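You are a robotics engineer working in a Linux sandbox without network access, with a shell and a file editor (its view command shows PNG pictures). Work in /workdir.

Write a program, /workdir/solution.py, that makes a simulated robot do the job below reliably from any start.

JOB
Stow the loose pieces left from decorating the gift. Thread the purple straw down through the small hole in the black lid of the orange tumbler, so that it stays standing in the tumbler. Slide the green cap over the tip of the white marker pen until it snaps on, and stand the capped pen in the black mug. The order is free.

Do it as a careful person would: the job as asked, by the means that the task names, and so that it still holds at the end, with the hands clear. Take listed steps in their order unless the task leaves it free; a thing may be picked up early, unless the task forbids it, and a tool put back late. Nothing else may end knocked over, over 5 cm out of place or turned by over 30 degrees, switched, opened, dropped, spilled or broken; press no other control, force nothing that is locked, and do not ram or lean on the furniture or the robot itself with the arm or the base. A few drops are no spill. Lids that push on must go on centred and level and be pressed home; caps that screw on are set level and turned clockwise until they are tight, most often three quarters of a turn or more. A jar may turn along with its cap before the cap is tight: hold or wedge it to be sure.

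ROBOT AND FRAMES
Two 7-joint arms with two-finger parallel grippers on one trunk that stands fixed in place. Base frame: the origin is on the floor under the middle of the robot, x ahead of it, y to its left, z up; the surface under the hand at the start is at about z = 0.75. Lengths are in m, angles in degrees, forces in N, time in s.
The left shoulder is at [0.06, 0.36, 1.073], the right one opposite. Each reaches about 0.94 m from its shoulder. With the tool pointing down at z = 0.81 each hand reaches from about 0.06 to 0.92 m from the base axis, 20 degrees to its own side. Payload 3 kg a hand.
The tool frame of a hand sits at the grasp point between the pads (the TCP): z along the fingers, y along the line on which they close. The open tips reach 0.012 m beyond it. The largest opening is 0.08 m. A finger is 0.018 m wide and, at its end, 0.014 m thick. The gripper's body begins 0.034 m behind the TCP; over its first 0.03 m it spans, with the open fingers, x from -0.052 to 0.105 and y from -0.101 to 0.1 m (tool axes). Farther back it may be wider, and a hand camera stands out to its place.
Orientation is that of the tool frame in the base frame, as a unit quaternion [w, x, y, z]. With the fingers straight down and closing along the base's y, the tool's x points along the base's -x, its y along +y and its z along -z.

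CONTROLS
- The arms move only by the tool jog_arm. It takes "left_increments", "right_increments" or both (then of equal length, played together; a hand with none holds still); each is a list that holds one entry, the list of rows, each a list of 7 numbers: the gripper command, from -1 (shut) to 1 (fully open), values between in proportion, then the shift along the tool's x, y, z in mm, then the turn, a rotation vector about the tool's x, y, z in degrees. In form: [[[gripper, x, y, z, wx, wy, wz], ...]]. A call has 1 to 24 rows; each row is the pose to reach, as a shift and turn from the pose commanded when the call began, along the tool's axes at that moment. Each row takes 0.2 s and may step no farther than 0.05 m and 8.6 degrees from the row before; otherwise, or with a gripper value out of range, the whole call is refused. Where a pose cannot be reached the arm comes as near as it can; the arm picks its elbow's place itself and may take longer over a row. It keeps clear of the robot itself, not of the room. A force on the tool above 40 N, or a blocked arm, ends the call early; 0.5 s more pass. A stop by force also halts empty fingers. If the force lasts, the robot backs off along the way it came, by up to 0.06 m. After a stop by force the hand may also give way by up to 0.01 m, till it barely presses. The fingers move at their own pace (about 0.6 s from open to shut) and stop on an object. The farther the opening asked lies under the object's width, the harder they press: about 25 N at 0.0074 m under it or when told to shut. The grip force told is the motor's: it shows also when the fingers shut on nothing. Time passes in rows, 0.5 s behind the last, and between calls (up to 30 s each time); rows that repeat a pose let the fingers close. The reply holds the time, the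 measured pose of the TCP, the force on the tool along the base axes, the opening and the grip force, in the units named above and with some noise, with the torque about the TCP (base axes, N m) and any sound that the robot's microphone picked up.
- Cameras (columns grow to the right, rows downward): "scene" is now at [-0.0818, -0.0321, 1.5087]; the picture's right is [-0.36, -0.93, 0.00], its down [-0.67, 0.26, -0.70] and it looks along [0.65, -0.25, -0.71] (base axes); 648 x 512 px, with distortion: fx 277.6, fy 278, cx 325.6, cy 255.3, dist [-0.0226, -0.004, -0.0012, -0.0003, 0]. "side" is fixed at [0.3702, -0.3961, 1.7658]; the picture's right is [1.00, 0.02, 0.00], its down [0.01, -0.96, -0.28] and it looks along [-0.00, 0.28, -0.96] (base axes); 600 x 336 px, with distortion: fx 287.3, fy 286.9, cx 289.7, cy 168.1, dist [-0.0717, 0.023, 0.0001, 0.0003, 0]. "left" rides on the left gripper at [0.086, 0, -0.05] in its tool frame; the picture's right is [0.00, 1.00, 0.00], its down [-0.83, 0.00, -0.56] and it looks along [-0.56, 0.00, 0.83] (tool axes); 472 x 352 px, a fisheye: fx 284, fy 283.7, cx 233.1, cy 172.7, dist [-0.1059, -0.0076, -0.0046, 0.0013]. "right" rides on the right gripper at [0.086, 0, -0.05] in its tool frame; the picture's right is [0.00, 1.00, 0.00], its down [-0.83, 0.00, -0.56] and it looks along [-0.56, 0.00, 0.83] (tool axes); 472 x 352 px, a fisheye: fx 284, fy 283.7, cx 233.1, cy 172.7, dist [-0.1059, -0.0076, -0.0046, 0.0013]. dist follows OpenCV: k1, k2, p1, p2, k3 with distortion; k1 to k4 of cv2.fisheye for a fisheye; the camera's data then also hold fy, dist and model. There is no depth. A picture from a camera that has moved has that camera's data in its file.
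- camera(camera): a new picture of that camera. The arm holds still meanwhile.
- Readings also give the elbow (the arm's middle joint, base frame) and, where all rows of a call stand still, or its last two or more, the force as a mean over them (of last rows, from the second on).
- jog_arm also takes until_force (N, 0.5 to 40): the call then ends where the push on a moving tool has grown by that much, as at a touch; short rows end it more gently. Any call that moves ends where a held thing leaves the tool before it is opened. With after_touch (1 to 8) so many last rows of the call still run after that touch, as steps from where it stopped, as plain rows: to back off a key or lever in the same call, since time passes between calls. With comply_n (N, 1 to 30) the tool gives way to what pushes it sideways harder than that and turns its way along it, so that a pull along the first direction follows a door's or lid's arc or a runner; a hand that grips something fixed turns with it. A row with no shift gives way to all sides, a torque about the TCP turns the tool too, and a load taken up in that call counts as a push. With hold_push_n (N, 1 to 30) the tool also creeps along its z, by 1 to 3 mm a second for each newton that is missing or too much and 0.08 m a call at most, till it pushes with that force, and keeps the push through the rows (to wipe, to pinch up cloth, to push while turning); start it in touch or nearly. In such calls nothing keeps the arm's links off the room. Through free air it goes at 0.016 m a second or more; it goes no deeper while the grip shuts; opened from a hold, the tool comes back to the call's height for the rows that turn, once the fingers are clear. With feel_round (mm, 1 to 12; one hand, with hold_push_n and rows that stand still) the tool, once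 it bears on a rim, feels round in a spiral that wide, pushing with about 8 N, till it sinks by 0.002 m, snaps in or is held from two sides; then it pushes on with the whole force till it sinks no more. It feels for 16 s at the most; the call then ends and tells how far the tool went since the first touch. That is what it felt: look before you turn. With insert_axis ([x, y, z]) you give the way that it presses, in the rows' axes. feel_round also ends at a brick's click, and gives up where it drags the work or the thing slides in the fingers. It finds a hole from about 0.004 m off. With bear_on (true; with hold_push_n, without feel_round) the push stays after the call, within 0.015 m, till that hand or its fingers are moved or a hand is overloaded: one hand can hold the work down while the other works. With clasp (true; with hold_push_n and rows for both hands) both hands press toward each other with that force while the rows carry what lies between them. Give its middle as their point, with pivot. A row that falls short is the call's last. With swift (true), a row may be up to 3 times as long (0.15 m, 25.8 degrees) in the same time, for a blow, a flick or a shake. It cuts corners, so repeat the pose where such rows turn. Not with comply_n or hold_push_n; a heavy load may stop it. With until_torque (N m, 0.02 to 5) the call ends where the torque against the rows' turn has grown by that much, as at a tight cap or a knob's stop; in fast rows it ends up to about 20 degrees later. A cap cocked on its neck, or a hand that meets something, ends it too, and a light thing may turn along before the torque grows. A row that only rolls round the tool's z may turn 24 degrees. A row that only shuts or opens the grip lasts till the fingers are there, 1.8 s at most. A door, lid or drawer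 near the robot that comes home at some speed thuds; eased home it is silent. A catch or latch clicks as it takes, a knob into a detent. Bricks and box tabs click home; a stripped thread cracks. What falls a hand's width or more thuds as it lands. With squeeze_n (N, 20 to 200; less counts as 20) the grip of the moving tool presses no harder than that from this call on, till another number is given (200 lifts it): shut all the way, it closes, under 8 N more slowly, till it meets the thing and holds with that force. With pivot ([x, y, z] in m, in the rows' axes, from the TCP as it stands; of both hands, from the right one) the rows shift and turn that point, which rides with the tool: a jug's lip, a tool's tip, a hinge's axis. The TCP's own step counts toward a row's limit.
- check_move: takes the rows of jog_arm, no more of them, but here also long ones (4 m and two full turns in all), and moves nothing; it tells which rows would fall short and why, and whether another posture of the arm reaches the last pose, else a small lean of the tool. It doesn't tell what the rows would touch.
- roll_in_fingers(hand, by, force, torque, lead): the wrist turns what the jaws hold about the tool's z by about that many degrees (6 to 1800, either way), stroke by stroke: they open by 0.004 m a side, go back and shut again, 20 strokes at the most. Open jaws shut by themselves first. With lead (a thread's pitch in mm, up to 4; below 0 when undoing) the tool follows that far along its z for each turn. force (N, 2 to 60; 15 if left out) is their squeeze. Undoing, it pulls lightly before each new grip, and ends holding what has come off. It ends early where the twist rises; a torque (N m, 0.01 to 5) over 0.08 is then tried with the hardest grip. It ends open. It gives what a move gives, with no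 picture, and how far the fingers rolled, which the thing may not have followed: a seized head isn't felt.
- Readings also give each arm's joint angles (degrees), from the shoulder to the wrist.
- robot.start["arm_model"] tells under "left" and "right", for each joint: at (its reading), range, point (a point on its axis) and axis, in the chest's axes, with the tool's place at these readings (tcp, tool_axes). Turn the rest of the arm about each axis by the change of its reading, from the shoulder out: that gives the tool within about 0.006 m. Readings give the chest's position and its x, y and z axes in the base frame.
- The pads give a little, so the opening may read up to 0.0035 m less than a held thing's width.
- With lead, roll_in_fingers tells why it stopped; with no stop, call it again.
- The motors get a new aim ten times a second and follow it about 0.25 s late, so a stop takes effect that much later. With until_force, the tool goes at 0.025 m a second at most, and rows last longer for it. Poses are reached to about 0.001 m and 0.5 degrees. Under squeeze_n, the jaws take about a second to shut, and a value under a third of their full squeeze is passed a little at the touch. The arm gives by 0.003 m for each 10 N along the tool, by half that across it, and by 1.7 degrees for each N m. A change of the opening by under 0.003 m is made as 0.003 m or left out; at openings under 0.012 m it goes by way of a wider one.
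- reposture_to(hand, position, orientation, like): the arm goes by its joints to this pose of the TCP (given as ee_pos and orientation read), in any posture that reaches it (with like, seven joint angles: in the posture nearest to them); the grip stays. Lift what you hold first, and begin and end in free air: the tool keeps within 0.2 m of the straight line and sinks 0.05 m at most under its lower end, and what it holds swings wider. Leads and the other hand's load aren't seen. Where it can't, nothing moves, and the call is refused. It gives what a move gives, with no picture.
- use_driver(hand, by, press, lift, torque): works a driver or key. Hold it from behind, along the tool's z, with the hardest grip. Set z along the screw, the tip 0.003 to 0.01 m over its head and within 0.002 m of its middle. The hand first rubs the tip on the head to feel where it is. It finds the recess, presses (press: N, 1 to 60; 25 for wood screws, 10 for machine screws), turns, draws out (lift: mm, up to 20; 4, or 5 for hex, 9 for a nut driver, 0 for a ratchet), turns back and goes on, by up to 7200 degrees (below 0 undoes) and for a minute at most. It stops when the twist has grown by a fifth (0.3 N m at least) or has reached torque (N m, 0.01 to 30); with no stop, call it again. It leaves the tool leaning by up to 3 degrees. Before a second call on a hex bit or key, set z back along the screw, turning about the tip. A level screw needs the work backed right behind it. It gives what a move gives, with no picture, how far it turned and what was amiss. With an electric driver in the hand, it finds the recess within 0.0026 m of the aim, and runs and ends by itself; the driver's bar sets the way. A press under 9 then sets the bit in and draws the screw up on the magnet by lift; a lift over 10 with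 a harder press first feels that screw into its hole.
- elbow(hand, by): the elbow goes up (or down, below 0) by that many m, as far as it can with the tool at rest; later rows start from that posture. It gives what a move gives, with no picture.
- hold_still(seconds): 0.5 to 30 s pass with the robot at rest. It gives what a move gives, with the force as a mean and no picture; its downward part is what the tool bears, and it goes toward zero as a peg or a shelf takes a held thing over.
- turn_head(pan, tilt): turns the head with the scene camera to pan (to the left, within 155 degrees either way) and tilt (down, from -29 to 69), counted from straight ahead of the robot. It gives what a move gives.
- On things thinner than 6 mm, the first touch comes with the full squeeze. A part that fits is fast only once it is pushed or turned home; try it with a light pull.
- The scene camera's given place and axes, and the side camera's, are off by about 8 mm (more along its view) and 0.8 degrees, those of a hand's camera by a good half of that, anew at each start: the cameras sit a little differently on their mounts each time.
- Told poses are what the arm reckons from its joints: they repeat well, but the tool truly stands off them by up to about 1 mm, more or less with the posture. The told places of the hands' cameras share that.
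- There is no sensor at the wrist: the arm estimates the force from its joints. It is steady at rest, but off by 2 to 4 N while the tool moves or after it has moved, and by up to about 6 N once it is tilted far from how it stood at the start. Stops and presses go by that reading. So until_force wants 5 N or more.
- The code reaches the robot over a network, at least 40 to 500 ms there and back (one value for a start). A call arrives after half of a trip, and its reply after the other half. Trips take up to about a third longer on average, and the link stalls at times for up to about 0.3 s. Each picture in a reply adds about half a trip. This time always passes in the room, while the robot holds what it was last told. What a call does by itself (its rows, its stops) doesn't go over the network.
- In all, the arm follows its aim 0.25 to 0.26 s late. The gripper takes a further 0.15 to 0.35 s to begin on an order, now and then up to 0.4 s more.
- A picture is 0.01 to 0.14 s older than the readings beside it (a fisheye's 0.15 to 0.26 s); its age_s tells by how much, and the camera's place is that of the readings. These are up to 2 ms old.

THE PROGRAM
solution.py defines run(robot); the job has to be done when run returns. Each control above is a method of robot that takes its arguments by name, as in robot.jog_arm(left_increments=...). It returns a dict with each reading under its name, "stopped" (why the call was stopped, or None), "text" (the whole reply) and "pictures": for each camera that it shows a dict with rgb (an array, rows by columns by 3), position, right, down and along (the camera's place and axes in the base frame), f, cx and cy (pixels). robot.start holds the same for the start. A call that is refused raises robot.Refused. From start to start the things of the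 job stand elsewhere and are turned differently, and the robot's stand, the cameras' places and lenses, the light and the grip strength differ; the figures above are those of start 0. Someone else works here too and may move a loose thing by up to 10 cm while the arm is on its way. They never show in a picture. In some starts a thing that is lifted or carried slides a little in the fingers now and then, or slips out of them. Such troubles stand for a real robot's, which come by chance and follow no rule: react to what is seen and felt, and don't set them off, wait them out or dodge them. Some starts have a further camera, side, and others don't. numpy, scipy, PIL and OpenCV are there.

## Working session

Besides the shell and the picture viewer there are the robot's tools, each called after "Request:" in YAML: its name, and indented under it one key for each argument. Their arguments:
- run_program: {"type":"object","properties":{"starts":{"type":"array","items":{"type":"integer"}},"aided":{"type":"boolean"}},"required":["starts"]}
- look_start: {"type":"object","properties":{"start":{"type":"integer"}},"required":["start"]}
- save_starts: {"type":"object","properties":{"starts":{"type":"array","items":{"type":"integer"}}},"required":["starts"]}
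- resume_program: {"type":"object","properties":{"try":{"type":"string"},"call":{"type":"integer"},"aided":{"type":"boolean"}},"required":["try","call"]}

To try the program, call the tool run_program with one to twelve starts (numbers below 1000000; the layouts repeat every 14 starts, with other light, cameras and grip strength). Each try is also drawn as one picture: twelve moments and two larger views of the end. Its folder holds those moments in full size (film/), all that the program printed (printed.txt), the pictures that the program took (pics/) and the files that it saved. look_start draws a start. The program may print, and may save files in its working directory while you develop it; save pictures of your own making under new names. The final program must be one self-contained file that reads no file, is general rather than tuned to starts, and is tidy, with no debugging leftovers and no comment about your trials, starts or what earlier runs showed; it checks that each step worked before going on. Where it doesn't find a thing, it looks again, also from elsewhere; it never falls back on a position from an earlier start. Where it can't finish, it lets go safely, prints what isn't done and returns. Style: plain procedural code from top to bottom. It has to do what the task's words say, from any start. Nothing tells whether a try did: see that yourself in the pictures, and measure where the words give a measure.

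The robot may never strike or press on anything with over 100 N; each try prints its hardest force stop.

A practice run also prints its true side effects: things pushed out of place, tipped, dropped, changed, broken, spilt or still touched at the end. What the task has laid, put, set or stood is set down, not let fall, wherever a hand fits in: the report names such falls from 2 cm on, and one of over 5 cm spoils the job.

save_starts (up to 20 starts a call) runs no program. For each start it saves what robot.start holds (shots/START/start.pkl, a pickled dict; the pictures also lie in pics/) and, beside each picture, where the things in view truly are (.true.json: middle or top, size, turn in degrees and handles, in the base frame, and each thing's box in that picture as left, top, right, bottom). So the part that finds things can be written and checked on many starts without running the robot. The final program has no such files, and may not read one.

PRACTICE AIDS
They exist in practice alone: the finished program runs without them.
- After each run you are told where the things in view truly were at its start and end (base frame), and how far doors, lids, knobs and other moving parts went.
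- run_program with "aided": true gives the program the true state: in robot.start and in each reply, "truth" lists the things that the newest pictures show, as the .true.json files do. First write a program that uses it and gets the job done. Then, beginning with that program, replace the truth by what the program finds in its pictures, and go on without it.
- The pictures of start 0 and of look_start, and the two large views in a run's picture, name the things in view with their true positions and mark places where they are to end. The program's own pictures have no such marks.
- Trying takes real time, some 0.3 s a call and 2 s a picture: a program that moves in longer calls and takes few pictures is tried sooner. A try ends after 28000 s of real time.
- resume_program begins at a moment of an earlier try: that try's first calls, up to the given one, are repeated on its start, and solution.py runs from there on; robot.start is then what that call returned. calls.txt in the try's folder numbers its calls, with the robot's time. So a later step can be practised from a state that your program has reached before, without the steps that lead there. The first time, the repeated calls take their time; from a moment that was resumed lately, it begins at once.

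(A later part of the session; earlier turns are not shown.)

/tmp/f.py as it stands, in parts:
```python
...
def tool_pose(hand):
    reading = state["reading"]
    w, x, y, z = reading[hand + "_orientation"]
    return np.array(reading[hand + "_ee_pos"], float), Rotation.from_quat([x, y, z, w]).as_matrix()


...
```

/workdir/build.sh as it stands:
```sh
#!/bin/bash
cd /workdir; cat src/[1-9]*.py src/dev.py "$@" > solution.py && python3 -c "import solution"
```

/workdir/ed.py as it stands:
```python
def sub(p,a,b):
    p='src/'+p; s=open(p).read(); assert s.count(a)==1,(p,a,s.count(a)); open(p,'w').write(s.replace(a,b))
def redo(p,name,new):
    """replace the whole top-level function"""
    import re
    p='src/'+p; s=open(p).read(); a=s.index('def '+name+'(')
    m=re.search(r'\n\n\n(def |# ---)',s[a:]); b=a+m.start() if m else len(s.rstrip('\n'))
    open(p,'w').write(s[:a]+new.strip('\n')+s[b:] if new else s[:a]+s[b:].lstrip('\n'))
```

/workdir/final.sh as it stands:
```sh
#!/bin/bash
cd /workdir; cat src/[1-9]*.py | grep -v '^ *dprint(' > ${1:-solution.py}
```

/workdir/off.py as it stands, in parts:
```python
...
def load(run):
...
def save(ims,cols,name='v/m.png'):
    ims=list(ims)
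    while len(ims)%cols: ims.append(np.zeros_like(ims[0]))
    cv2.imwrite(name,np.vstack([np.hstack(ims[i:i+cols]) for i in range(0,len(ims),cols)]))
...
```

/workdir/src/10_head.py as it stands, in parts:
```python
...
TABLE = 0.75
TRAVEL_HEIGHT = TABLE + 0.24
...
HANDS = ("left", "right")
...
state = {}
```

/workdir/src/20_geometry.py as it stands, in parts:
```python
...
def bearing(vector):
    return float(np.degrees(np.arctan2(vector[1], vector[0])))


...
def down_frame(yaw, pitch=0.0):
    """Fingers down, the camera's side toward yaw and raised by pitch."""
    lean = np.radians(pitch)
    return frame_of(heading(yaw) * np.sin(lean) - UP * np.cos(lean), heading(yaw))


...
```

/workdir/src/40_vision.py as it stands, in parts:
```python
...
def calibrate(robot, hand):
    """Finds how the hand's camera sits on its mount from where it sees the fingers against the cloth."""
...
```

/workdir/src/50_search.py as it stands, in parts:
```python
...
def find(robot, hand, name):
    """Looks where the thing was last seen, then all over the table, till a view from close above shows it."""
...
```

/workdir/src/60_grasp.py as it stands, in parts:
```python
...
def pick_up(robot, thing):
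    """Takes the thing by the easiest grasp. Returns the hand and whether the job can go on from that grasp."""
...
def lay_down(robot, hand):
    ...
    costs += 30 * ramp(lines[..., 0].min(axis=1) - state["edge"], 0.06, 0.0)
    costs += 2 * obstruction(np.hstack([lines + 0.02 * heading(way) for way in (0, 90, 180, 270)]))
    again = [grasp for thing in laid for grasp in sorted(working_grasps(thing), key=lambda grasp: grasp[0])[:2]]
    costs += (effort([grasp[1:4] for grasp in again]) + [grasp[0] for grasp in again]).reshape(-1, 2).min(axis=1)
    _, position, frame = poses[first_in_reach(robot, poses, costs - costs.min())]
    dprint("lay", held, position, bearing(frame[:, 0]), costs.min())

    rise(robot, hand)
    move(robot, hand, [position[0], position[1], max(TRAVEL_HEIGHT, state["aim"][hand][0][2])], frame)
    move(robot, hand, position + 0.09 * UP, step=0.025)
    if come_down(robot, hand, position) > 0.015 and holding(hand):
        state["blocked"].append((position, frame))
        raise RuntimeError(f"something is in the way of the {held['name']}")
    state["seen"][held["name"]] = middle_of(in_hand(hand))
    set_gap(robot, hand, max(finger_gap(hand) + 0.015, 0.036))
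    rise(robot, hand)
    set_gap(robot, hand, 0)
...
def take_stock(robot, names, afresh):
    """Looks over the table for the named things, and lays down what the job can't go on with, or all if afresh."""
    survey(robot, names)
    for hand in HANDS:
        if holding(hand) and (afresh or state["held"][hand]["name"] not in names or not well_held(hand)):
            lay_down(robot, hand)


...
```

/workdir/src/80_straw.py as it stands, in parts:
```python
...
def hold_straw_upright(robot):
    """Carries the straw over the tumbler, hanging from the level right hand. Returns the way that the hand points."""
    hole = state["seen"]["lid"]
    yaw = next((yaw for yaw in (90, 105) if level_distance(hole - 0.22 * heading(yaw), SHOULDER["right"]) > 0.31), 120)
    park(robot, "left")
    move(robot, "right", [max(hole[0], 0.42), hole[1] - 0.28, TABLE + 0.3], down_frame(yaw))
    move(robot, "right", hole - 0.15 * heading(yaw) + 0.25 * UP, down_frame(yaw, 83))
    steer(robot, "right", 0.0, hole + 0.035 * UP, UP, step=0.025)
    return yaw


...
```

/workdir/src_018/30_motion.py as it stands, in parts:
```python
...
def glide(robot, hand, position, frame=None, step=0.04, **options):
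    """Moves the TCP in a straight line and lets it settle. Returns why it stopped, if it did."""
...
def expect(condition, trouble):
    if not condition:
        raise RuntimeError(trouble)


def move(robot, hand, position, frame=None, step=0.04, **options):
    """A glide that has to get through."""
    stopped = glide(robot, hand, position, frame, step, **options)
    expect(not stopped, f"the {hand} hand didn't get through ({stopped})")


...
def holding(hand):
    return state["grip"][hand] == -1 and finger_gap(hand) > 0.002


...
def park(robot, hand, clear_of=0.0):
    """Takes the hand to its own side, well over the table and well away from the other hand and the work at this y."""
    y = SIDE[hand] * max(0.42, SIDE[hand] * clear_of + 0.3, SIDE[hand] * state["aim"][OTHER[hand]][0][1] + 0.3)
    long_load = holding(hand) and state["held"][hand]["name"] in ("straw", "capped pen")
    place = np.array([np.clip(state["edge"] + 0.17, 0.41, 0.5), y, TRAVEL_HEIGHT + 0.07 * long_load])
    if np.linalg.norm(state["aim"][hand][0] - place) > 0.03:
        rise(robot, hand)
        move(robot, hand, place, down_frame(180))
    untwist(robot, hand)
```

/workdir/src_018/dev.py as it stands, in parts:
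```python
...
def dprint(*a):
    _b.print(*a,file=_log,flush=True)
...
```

```bash
cd /workdir && ls runs/019_start42 runs/019_start42/film | head -40; head -c 1500 runs/019_start42/calls.txt; echo; tail -60 runs/019_start42/calls.txt | cut -c1-150 | head -5; cat moved.py
```

```text
runs/019_start42:
calls.txt
film
film.png
pics
printed.txt
solution.py

runs/019_start42/film:
00_0s.png
01_26s.png
02_44s.png
03_61s.png
04_81s.png
05_99s.png
06_112s.png
07_136s.png
08_167s.png
09_202s.png
10_244s.png
11_277s.png
1 2.8 s jog_arm
2 3.0 s camera
3 5.4 s jog_arm
4 5.6 s camera
5 7.6 s jog_arm
6 7.8 s camera
7 9.8 s jog_arm
8 9.9 s camera
9 12.7 s jog_arm
10 12.9 s camera
11 15.6 s jog_arm
12 15.8 s camera
13 25.8 s jog_arm
14 27.4 s jog_arm
15 27.6 s camera
16 28.3 s check_move
17 30.6 s jog_arm
18 32.5 s jog_arm
19 32.7 s camera
20 33.9 s jog_arm
21 37.8 s jog_arm
22 39.5 s jog_arm
23 40.9 s jog_arm
24 42.6 s hold_still
25 44.3 s jog_arm
26 46.8 s jog_arm
27 48.2 s jog_arm
28 49.5 s jog_arm
29 51.8 s jog_arm
30 53.7 s jog_arm
31 53.9 s camera
32 55.8 s jog_arm
33 56.0 s camera
34 58.6 s jog_arm
35 58.8 s camera
36 61.4 s jog_arm
37 61.5 s camera
38 69.8 s jog_arm
39 71.5 s jog_arm
40 71.7 s camera
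41 72.5 s check_move
42 74.2 s jog_arm
43 76.1 s jog_arm
44 76.3 s camera
45 77.5 s jog_arm
46 81.4 s jog_arm
47 83.1 s jog_arm
48 85.8 s jog_arm
49 88.1 s jog_arm
50 91.7 s jog_arm
51 91.9 s camera
52 93.1 s check_move
53 97.1 s jog_arm
54 99.2 s jog_arm
55 99.3 s camera
56 100.7 s jog_arm
57 104.8 s jog_arm
58 106.4 s jog_arm
59 109.3 s jog_arm
60 111.6 s jog_arm
61 112.7 s jog_arm
62 115.0 s jog_arm
63 115.1 s camera
64 115.4 s camera
65 119.2 s jog_arm
66 120.9 s jog_arm
67 121.1 s camera
68 121.4 s camera
69 124.4 s jog_arm
70 125.9 s jog_arm
71 126.1 s camera
72 126.4 s camera
73 129.1 s jog_arm
74 130.2 s jog_arm
75 131.2 s jog_arm
76 132.3 s jog_arm
77 135.6 s jog_arm
78 137.1 s jog_arm
79 138.5 s jog_arm
80 140.2 s jog_arm
81 142.3 s jog_arm
82 146.0 s jog_arm
83 148.4 s reposture_to

90 163.4 s jog_arm
91 165.3 s jog_arm
92 167.0 s jog_arm
93 167.2 s camera
94 169.2 s jog_arm
import glob,pickle,sys,numpy as np
for f in sorted(glob.glob(f'runs/{sys.argv[1]}/calls.pkl')):
    try: calls=pickle.load(open(f,'rb'))
    except Exception as e: continue
    last={}; gripped=False; out=[]
    for i,(n,kw,r) in enumerate(calls):
        for t in (r.get('truth') or []) if n in('camera','start') else []:
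            nm=t['name']
            if nm.startswith(('wrapped','wooden')): continue
            c=np.array(t.get('centre',t.get('top')))
            if 'centre' not in t: continue
            if nm in last and last[nm][2] is not None and np.linalg.norm(c-last[nm][1])>0.008 and abs(c[2]-last[nm][1][2])<0.003:
                held=any(calls[k][0]=='jog_arm' and any(0.003<calls[k][2][h+'_finger_gap']<0.02 and np.linalg.norm(np.array(calls[k][2][h+'_ee_pos'])-last[nm][1])<0.13 for h in('left','right')) for k in range(last[nm][0],i))
                if not held: out.append(f"{nm} {last[nm][0]}->{i} {np.round(c-last[nm][1],3)[:2]}")
            last[nm]=(i,c,1)
    if out: print(f[5:-10],out)
```

View /workdir/runs/019_start42/film.png

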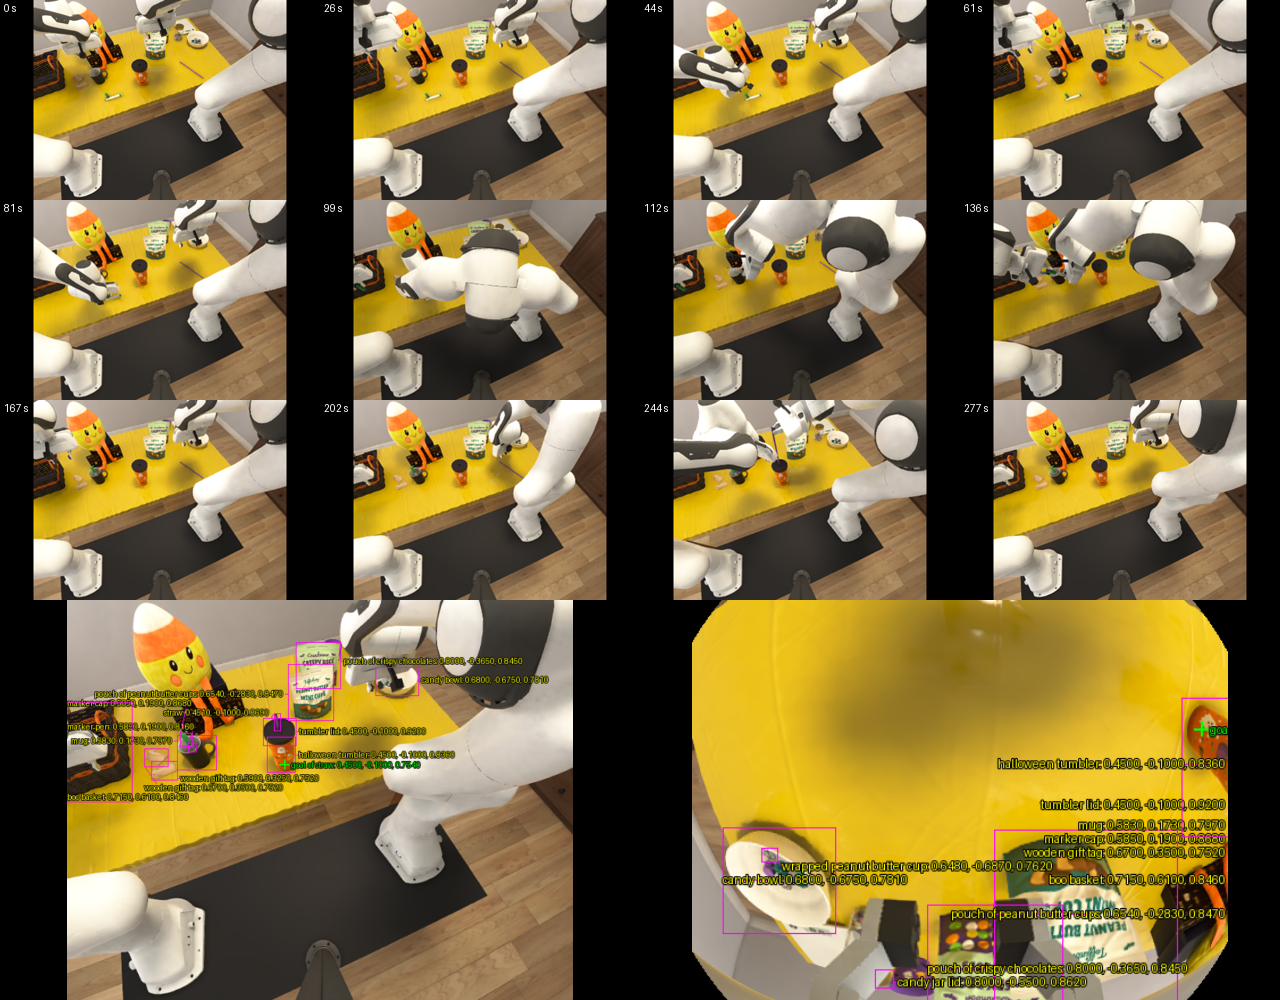

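```bash
cd /workdir && python3 - <<'EOF'
from PIL import Image, ImageDraw
import glob
fs=sorted(glob.glob('runs/019_start42/film/*.png'))
ims=[Image.open(f) for f in fs]; print(ims[0].size)
W,H=ims[0].size
out=Image.new('RGB',(5*300,400))
for k,i in enumerate([0,8,9,10,11]):
    c=ims[i].crop((int(W*0.36),0,int(W*0.66),int(H*0.5))).resize((300,400),Image.LANCZOS); ImageDraw.Draw(c).text((5,5),fs[i][-12:]); out.paste(c,(300*k,0))
out.save('v/m.png')
EOF
ls runs/019_start42/pics | grep png | tail -22 | tr '\n' ' '; tail -50 runs/019_start42/calls.txt | tr '\n' ';'
```

```text
(640, 400)
086_right.png 090_left.png 091_right.png 106_left.png 110_left.png 115_left.png 118_left.png 120_left.png 122_right.png 125_left.png 127_right.png 130_left.png 134_right.png 140_right.png 152_left.png 154_left.png 158_left.png 160_left.png 166_left.png 168_left.png 175_left.png 177_left.png 100 177.5 s jog_arm;101 177.7 s camera;102 180.3 s jog_arm;103 180.5 s camera;104 184.4 s jog_arm;105 186.5 s jog_arm;106 186.7 s camera;107 190.0 s jog_arm;108 191.7 s jog_arm;109 191.9 s camera;110 192.7 s check_move;111 198.2 s jog_arm;112 199.9 s jog_arm;113 202.0 s jog_arm;114 202.2 s camera;115 203.4 s jog_arm;116 207.3 s jog_arm;117 209.2 s jog_arm;118 212.1 s jog_arm;119 217.7 s jog_arm;120 221.7 s jog_arm;121 225.0 s jog_arm;122 227.1 s jog_arm;123 230.4 s jog_arm;124 230.6 s camera;125 233.3 s jog_arm;126 233.5 s camera;127 235.9 s jog_arm;128 237.5 s jog_arm;129 238.6 s jog_arm;130 238.8 s camera;131 241.6 s jog_arm;132 241.8 s camera;133 244.4 s jog_arm;134 245.5 s jog_arm;135 246.5 s jog_arm;136 250.0 s jog_arm;137 250.2 s camera;138 254.1 s jog_arm;139 254.3 s camera;140 259.2 s jog_arm;141 260.7 s jog_arm;142 262.8 s jog_arm;143 264.3 s jog_arm;144 265.3 s jog_arm;145 265.5 s camera;146 268.6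 s jog_arm;147 268.7 s camera;148 273.0 s jog_arm;149 277.1 s jog_arm;
```

View /workdir/v/m.png

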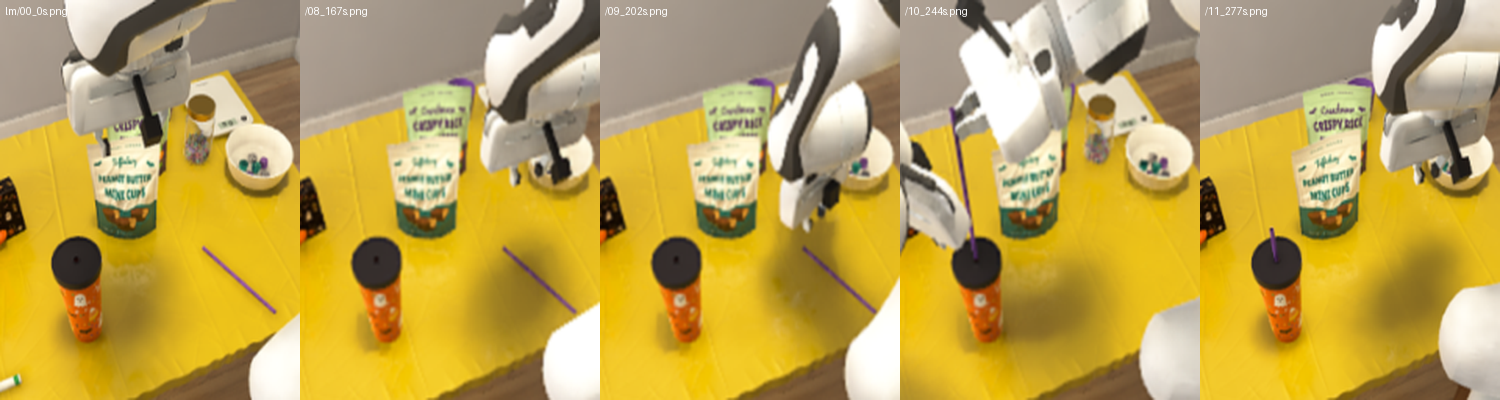

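```bash
cd /workdir && cat > src/s_watch.py <<'EOF'


_jog=jog
def jog(robot,hand,poses,**o):
    if not state.get("watch") or len(poses)<5: return _jog(robot,hand,poses,**o)
    for k in range(0,len(poses),3):
        s=_jog(robot,hand,poses[k:k+3],**o)
        r=robot.camera(camera="scene")
        dprint("   W",round(bearing(tool_pose(hand)[1][:,0])),[(t['name'][-4:],t['centre'],t['yaw'],t['tilt']) for t in r.get('truth',[]) if 'pouch of pea' in t['name'] or t['name']=='straw'])
        if s: return s
def _run(robot):
    state.update(reading=robot.start, heard="", views=[], blocked=[], seen={}, held={}, edge=0.25,
                 capped=False, carried=False,
                 grip={hand: 1.0 for hand in HANDS}, mount={hand: np.zeros(6) for hand in HANDS})
    state["aim"] = {hand: tool_pose(hand) for hand in HANDS}
    for hand in HANDS: calibrate(robot,hand)
    take_stock(robot, ["lid", "straw"], True)
    find(robot,"left","lid")
    t=find(robot,"right","straw")
    state["watch"]=1
    pick_up(robot,t)
    hold_straw_upright(robot)
EOF
./build.sh src/s_watch.py
```

```text
(no output)
```

Request:
run_program:
  starts: [42]
  aided: true

```text
start 42: the program ran to its end; ended at 99 s after 112 calls; force stops 0; side effects: straw is still touched; picture: runs/020_start42/film.png
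truly, at the start (base frame, m): straw middle [0.422, -0.481, 0.754], turned -157.0 degrees; straw hole top [0.45, -0.1, 0.754], turned -100.0 degrees; marker pen middle [0.399, 0.129, 0.758], turned 1.0 degrees; mug top [0.583, 0.191, 0.757], turned -89.0 degrees; mug middle [0.583, 0.173, 0.797], turned -89.0 degrees; tumbler lid middle [0.45, -0.1, 0.92], turned -90.0 degrees; candy corn plush toy middle [0.753, 0.142, 0.894]; black bath bomb box middle [0.748, 0.102, 0.804], turned -79.0 degrees; halloween tumbler middle [0.45, -0.1, 0.836], turned -90.0 degrees; marker cap middle [0.417, 0.16, 0.773], turned -90.0 degrees; wooden gift tag middle [0.59, 0.325, 0.752], turned -82.0 degrees; navy box lid middle [0.856, 0.116, 0.862], turned -78.0 degrees; pouch of peanut butter cups middle [0.655, -0.275, 0.847], turned -112.0 degrees; wooden gift tag middle [0.67, 0.35, 0.752], turned -140.0 degrees; bath bomb box flap middle [0.773, -0.022, 0.803], turned to 0.0 degrees (shut 0.0, open 150.0); navy gift box middle [0.856, 0.116, 0.816], turned -78.0 degrees
truly, at the end (base frame, m): straw middle [0.446, -0.098, 1.069], turned 94.0 degrees; marker pen middle [0.399, 0.129, 0.758], turned 1.0 degrees; tumbler lid middle [0.45, -0.1, 0.92], turned -90.0 degrees; wooden gift tag middle [0.59, 0.325, 0.752], turned -82.0 degrees; halloween tumbler middle [0.45, -0.1, 0.836], turned -90.0 degrees; wooden gift tag middle [0.67, 0.35, 0.752], turned -140.0 degrees; mug middle [0.583, 0.173, 0.797], turned -89.0 degrees; marker cap middle [0.417, 0.16, 0.773], turned -90.0 degrees; boo basket middle [0.715, 0.61, 0.846], turned -87.0 degrees; pouch of peanut butter cups middle [0.655, -0.275, 0.847], turned -112.0 degrees
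truly, parts that move: bath bomb box flap turns from 0 (shut) to 150 (open) degrees: 0 at the start, 0 to 0 on the way, 0 at the end
```

```bash
cd /workdir && n=$(grep -n "^grasp" runs/020_start42/log.txt | head -1 | cut -d: -f1); tail -n +$((n-2)) runs/020_start42/log.txt | grep -v "camera scene" | sed 's/  */ /g; s/F \[[^]]*\] gap [0-9.]*//' | awk '/^ W/{printf "%s\n",$0; next}{printf "%s%s",$0,(/^ #/?"":"\n")}' | cut -c1-200 | awk 'NR<4 || NR%2==0'
```

```text
 #18 camera right idx 18 [('traw', [0.422, -0.481, 0.754], -157.0, 0), (' pen', [0.399, 0.129, 0.758], 1.0, 90), (' cap', [0.417, 0.16, 0.773], -90.0, 0)] check every row is in reach
grasp straw right 1 2 [ 0.5076 -0.4454 0.7641] 22.52990263756191 0.45275994654279034 [21.9 0.5]
 #19 28.9 r 3 [0.429, -0.4778, 0.9978]  [ -6 -10 -9 138 -8 73 -33]  W -156 [('traw', [0.422, -0.481, 0.754], -157.0, 0), ('cups', [0.655, -0.275, 0.847], -112.0, 0)]
 #21 30.4 r 3 [0.4385, -0.4744, 0.9974]  [ -4 -9 -10 138 -8 71 -53]  W -135 [('traw', [0.422, -0.481, 0.754], -157.0, 0), ('cups', [0.655, -0.275, 0.847], -112.0, 0)]
 #25 33.5 r 3 [0.4581, -0.4663, 0.995]  [ 0 -9 -12 138 -7 67 -96]  W -93 [('traw', [0.422, -0.481, 0.754], -157.0, 0), ('cups', [0.655, -0.275, 0.847], -112.0, 0)]
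 #29 36.6 r 3 [0.4765, -0.4585, 0.9935]  [ 3 -8 -14 138 -7 62 -138]  W -50 [('traw', [0.422, -0.481, 0.754], -157.0, 0), ('cups', [0.655, -0.275, 0.847], -112.0, 0)]
 #33 39.8 r 3 [0.4954, -0.4503, 0.991]  [ 6 -7 -16 138 -7 58 -180]  W -6 [('traw', [0.422, -0.481, 0.754], -157.0, 0), ('cups', [0.655, -0.275, 0.847], -112.0, 0)]
 #37 42.7 r 2 [0.508, -0.4452, 0.9905]  [ 8 -7 -18 138 -7 55 -207]  W 23 [('traw', [0.422, -0.481, 0.754], -157.0, 0), ('cups', [0.655, -0.275, 0.847], -112.0, 0)]
 #41 45.8 r 3 [0.5084, -0.4454, 0.8496]  [ -2 11 -8 142 -4 34 -209]  W 23 [('traw', [0.422, -0.481, 0.754], -157.0, 0), ('cups', [0.655, -0.275, 0.847], -112.0, 0)]
 #45 camera right idx 46 [('traw', [0.422, -0.481, 0.754], -157.0, 0), (' pen', [0.399, 0.129, 0.758], 1.0, 90)]closer [ 0.0009 0. -0.0001] [1.]
 #49 51.5 r 3 [0.5091, -0.4458, 0.809]  [ -3 18 -7 141 -4 28 -209] {'until_force': 7}  W 23 [('traw', [0.422, -0.481, 0.754], -157.0, 0), ('cups', [0.655, -0.275, 0.847], -112.0, 0)]
 #53 54.6 r 3 [0.509, -0.4459, 0.7788]  [ -15 22 4 140 -13 24 -202] {'until_force': 7}  W 23 [('traw', [0.422, -0.481, 0.754], -157.0, 0), ('cups', [0.655, -0.275, 0.847], -112.0, 0)]
 #57 57.4 r 1 [0.5089, -0.4458, 0.7646]  [ -18 25 6 139 -17 23 -199] {'until_force': 7}  W 23 [('traw', [0.422, -0.481, 0.754], -157.0, 0), ('cups', [0.655, -0.275, 0.847], -112.0, 0)]
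 #62 62.2 r 3 [0.5084, -0.4458, 0.8995]  [ -22 4 12 141 -7 41 -207]  W 23 [('traw', [0.421, -0.481, 0.889], -157.0, 1), ('cups', [0.655, -0.275, 0.847], -112.0, 0)]
 #66 65.2 r 2 [0.5085, -0.4456, 0.9899]  [ -5 -6 -4 137 -5 55 -209]  W 23 [('traw', [0.422, -0.481, 0.979], -157.0, 1), ('cups', [0.655, -0.275, 0.847], -112.0, 0)]
 #70 68.5 r 3 [0.5001, -0.4363, 0.9997]  [ -7 -9 -2 139 -4 55 -164]  W -22 [('traw', [0.413, -0.402, 0.985], 158.0, 5), ('cups', [0.655, -0.275, 0.847], -112.0, 0)]
 #74 71.6 r 3 [0.4894, -0.4268, 1.0091]  [ -10 -13 2 142 -2 55 -120]  W -67 [('traw', [0.452, -0.342, 0.987], 114.0, 8), ('cups', [0.655, -0.275, 0.847], -112.0, 0)]
 #78 74.7 r 3 [0.4805, -0.4176, 1.0175]  [-13 -16 6 144 0 55 -75]  W -112 [('traw', [0.513, -0.333, 0.986], 69.0, 13), ('cups', [0.655, -0.275, 0.847], -112.0, 0)]
 #82 77.8 r 3 [0.4708, -0.4083, 1.027]  [-18 -19 11 145 3 56 -32]  W -158 [('traw', [0.553, -0.373, 0.995], 23.0, 13), ('cups', [0.655, -0.275, 0.847], -112.0, 0)]
 #86 80.9 r 3 [0.462, -0.3985, 1.036]  [-25 -23 19 147 8 57 11]  W 158 [('traw', [0.545, -0.433, 1.006], -22.0, 12), ('cups', [0.655, -0.275, 0.847], -112.0, 0)]
 #90 84.0 r 3 [0.4522, -0.389, 1.0458]  [-30 -28 25 148 13 59 52]  W 113 [('traw', [0.487, -0.472, 1.018], -67.0, 11), ('cups', [0.655, -0.275, 0.847], -112.0, 0)]
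 #94 86.8 r 1 [0.4473, -0.3837, 1.0503]  [-35 -31 30 148 17 60 72]  W 90 [('traw', [0.448, -0.474, 1.023], -90.0, 10), ('cups', [0.655, -0.275, 0.847], -112.0, 0)]
 #98 90.0 r 3 [0.4476, -0.3193, 1.1103]  [-26 -26 12 142 46 81 59]  W 90 [('traw', [0.447, -0.368, 1.029], -90.0, 52), ('cups', [0.655, -0.275, 0.847], -112.0, 0)]
 #102 93.1 r 3 [0.4477, -0.2547, 1.1697]  [-20 -20 3 145 75 100 53]  W 89 [('traw', [0.446, -0.238, 1.076], 94.0, 93), ('cups', [0.655, -0.275, 0.847], -112.0, 0)]
 #106 95.9 r 3 [0.4471, -0.1845, 1.1669]  [-16 -23 11 148 84 94 54]  W 89 [('traw', [0.446, -0.168, 1.073], 94.0, 93), ('cups', [0.655, -0.275, 0.847], -112.0, 0)]
 #110 98.6 r 1 [0.4473, -0.1144, 1.1643]  [-11 -23 17 148 92 86 55]  W 88 [('traw', [0.446, -0.098, 1.069], 94.0, 93), ('cups', [0.655, -0.275, 0.847], -112.0, 0)]
```

```bash
cd /workdir && cat > /tmp/e10.py <<'EOF'
import sys; sys.path.insert(0,'/workdir')
from ed import *
redo('30_motion.py','rise','''
def travel_height(hand):
    """How high the TCP is for crossing the table: higher with something long in the fingers."""
    return TRAVEL_HEIGHT + 0.1 * (holding(hand) and state["held"][hand]["name"] in ("straw", "capped pen"))


def rise(robot, hand, height=0.0):
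    """Straight up to the travel height or to this greater one, or as near to it as the arm reaches."""
    position, height = state["aim"][hand][0], max(height, travel_height(hand))
    if position[2] < height - 0.02:
        stopped = glide(robot, hand, [position[0], position[1], height], step=0.025)
        expect(not stopped or state["aim"][hand][0][2] > TRAVEL_HEIGHT - 0.02,
               f"the {hand} hand couldn't rise ({stopped})")
''')
sub('30_motion.py','''    long_load = holding(hand) and state["held"][hand]["name"] in ("straw", "capped pen")
    place = np.array([np.clip(state["edge"] + 0.17, 0.41, 0.5), y, TRAVEL_HEIGHT + 0.07 * long_load])
''','''    place = np.array([np.clip(state["edge"] + 0.17, 0.41, 0.5), y, travel_height(hand)])
''')
sub('80_straw.py','''hole[1] - 0.28, TABLE + 0.3], down_frame(yaw))''','''hole[1] - 0.28, travel_height("right")], down_frame(yaw))''')
sub('80_straw.py','''    park(robot, "left")
    move(robot, "right", [max''','''    park(robot, "left")
    rise(robot, "right")
    move(robot, "right", [max''')
sub('60_grasp.py','''max(TRAVEL_HEIGHT, state["aim"][hand][0][2])], frame)''','''state["aim"][hand][0][2]], frame)''')
EOF
python3 /tmp/e10.py
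cat > grazed.py <<'EOF'
import glob,pickle,sys,numpy as np
for f in sorted(glob.glob(f'runs/{sys.argv[1]}/calls.pkl')):
    try: calls=pickle.load(open(f,'rb'))
    except Exception as e: continue
    last={}; out=[]
    for i,(n,kw,r) in enumerate(calls):
        for t in (r.get('truth') or []) if n in('camera','start') else []:
            nm=t['name']
            if nm.startswith(('wrapped','wooden','marker','straw')) or 'centre' not in t: continue
            c=np.array(t['centre']); y=t.get('yaw') or 0
            if nm in last and (np.linalg.norm(c-last[nm][1])>0.0016 or abs((y-last[nm][2]+180)%360-180)>1.5):
                out.append(f"{nm} {last[nm][0]}->{i} {np.round(c-last[nm][1],3)[:2]} {y-last[nm][2]}")
            last[nm]=(i,c,y)
    if out: print(f[5:-10],out[:4])
EOF
python3 grazed.py '01[2-8]*'
```

```text
(no output)
```

```bash
cd /workdir && ./final.sh && python3 -c "import solution" && awk 'length>120' solution.py; cp solution.py final_021.py
```

```text
(no output)
```

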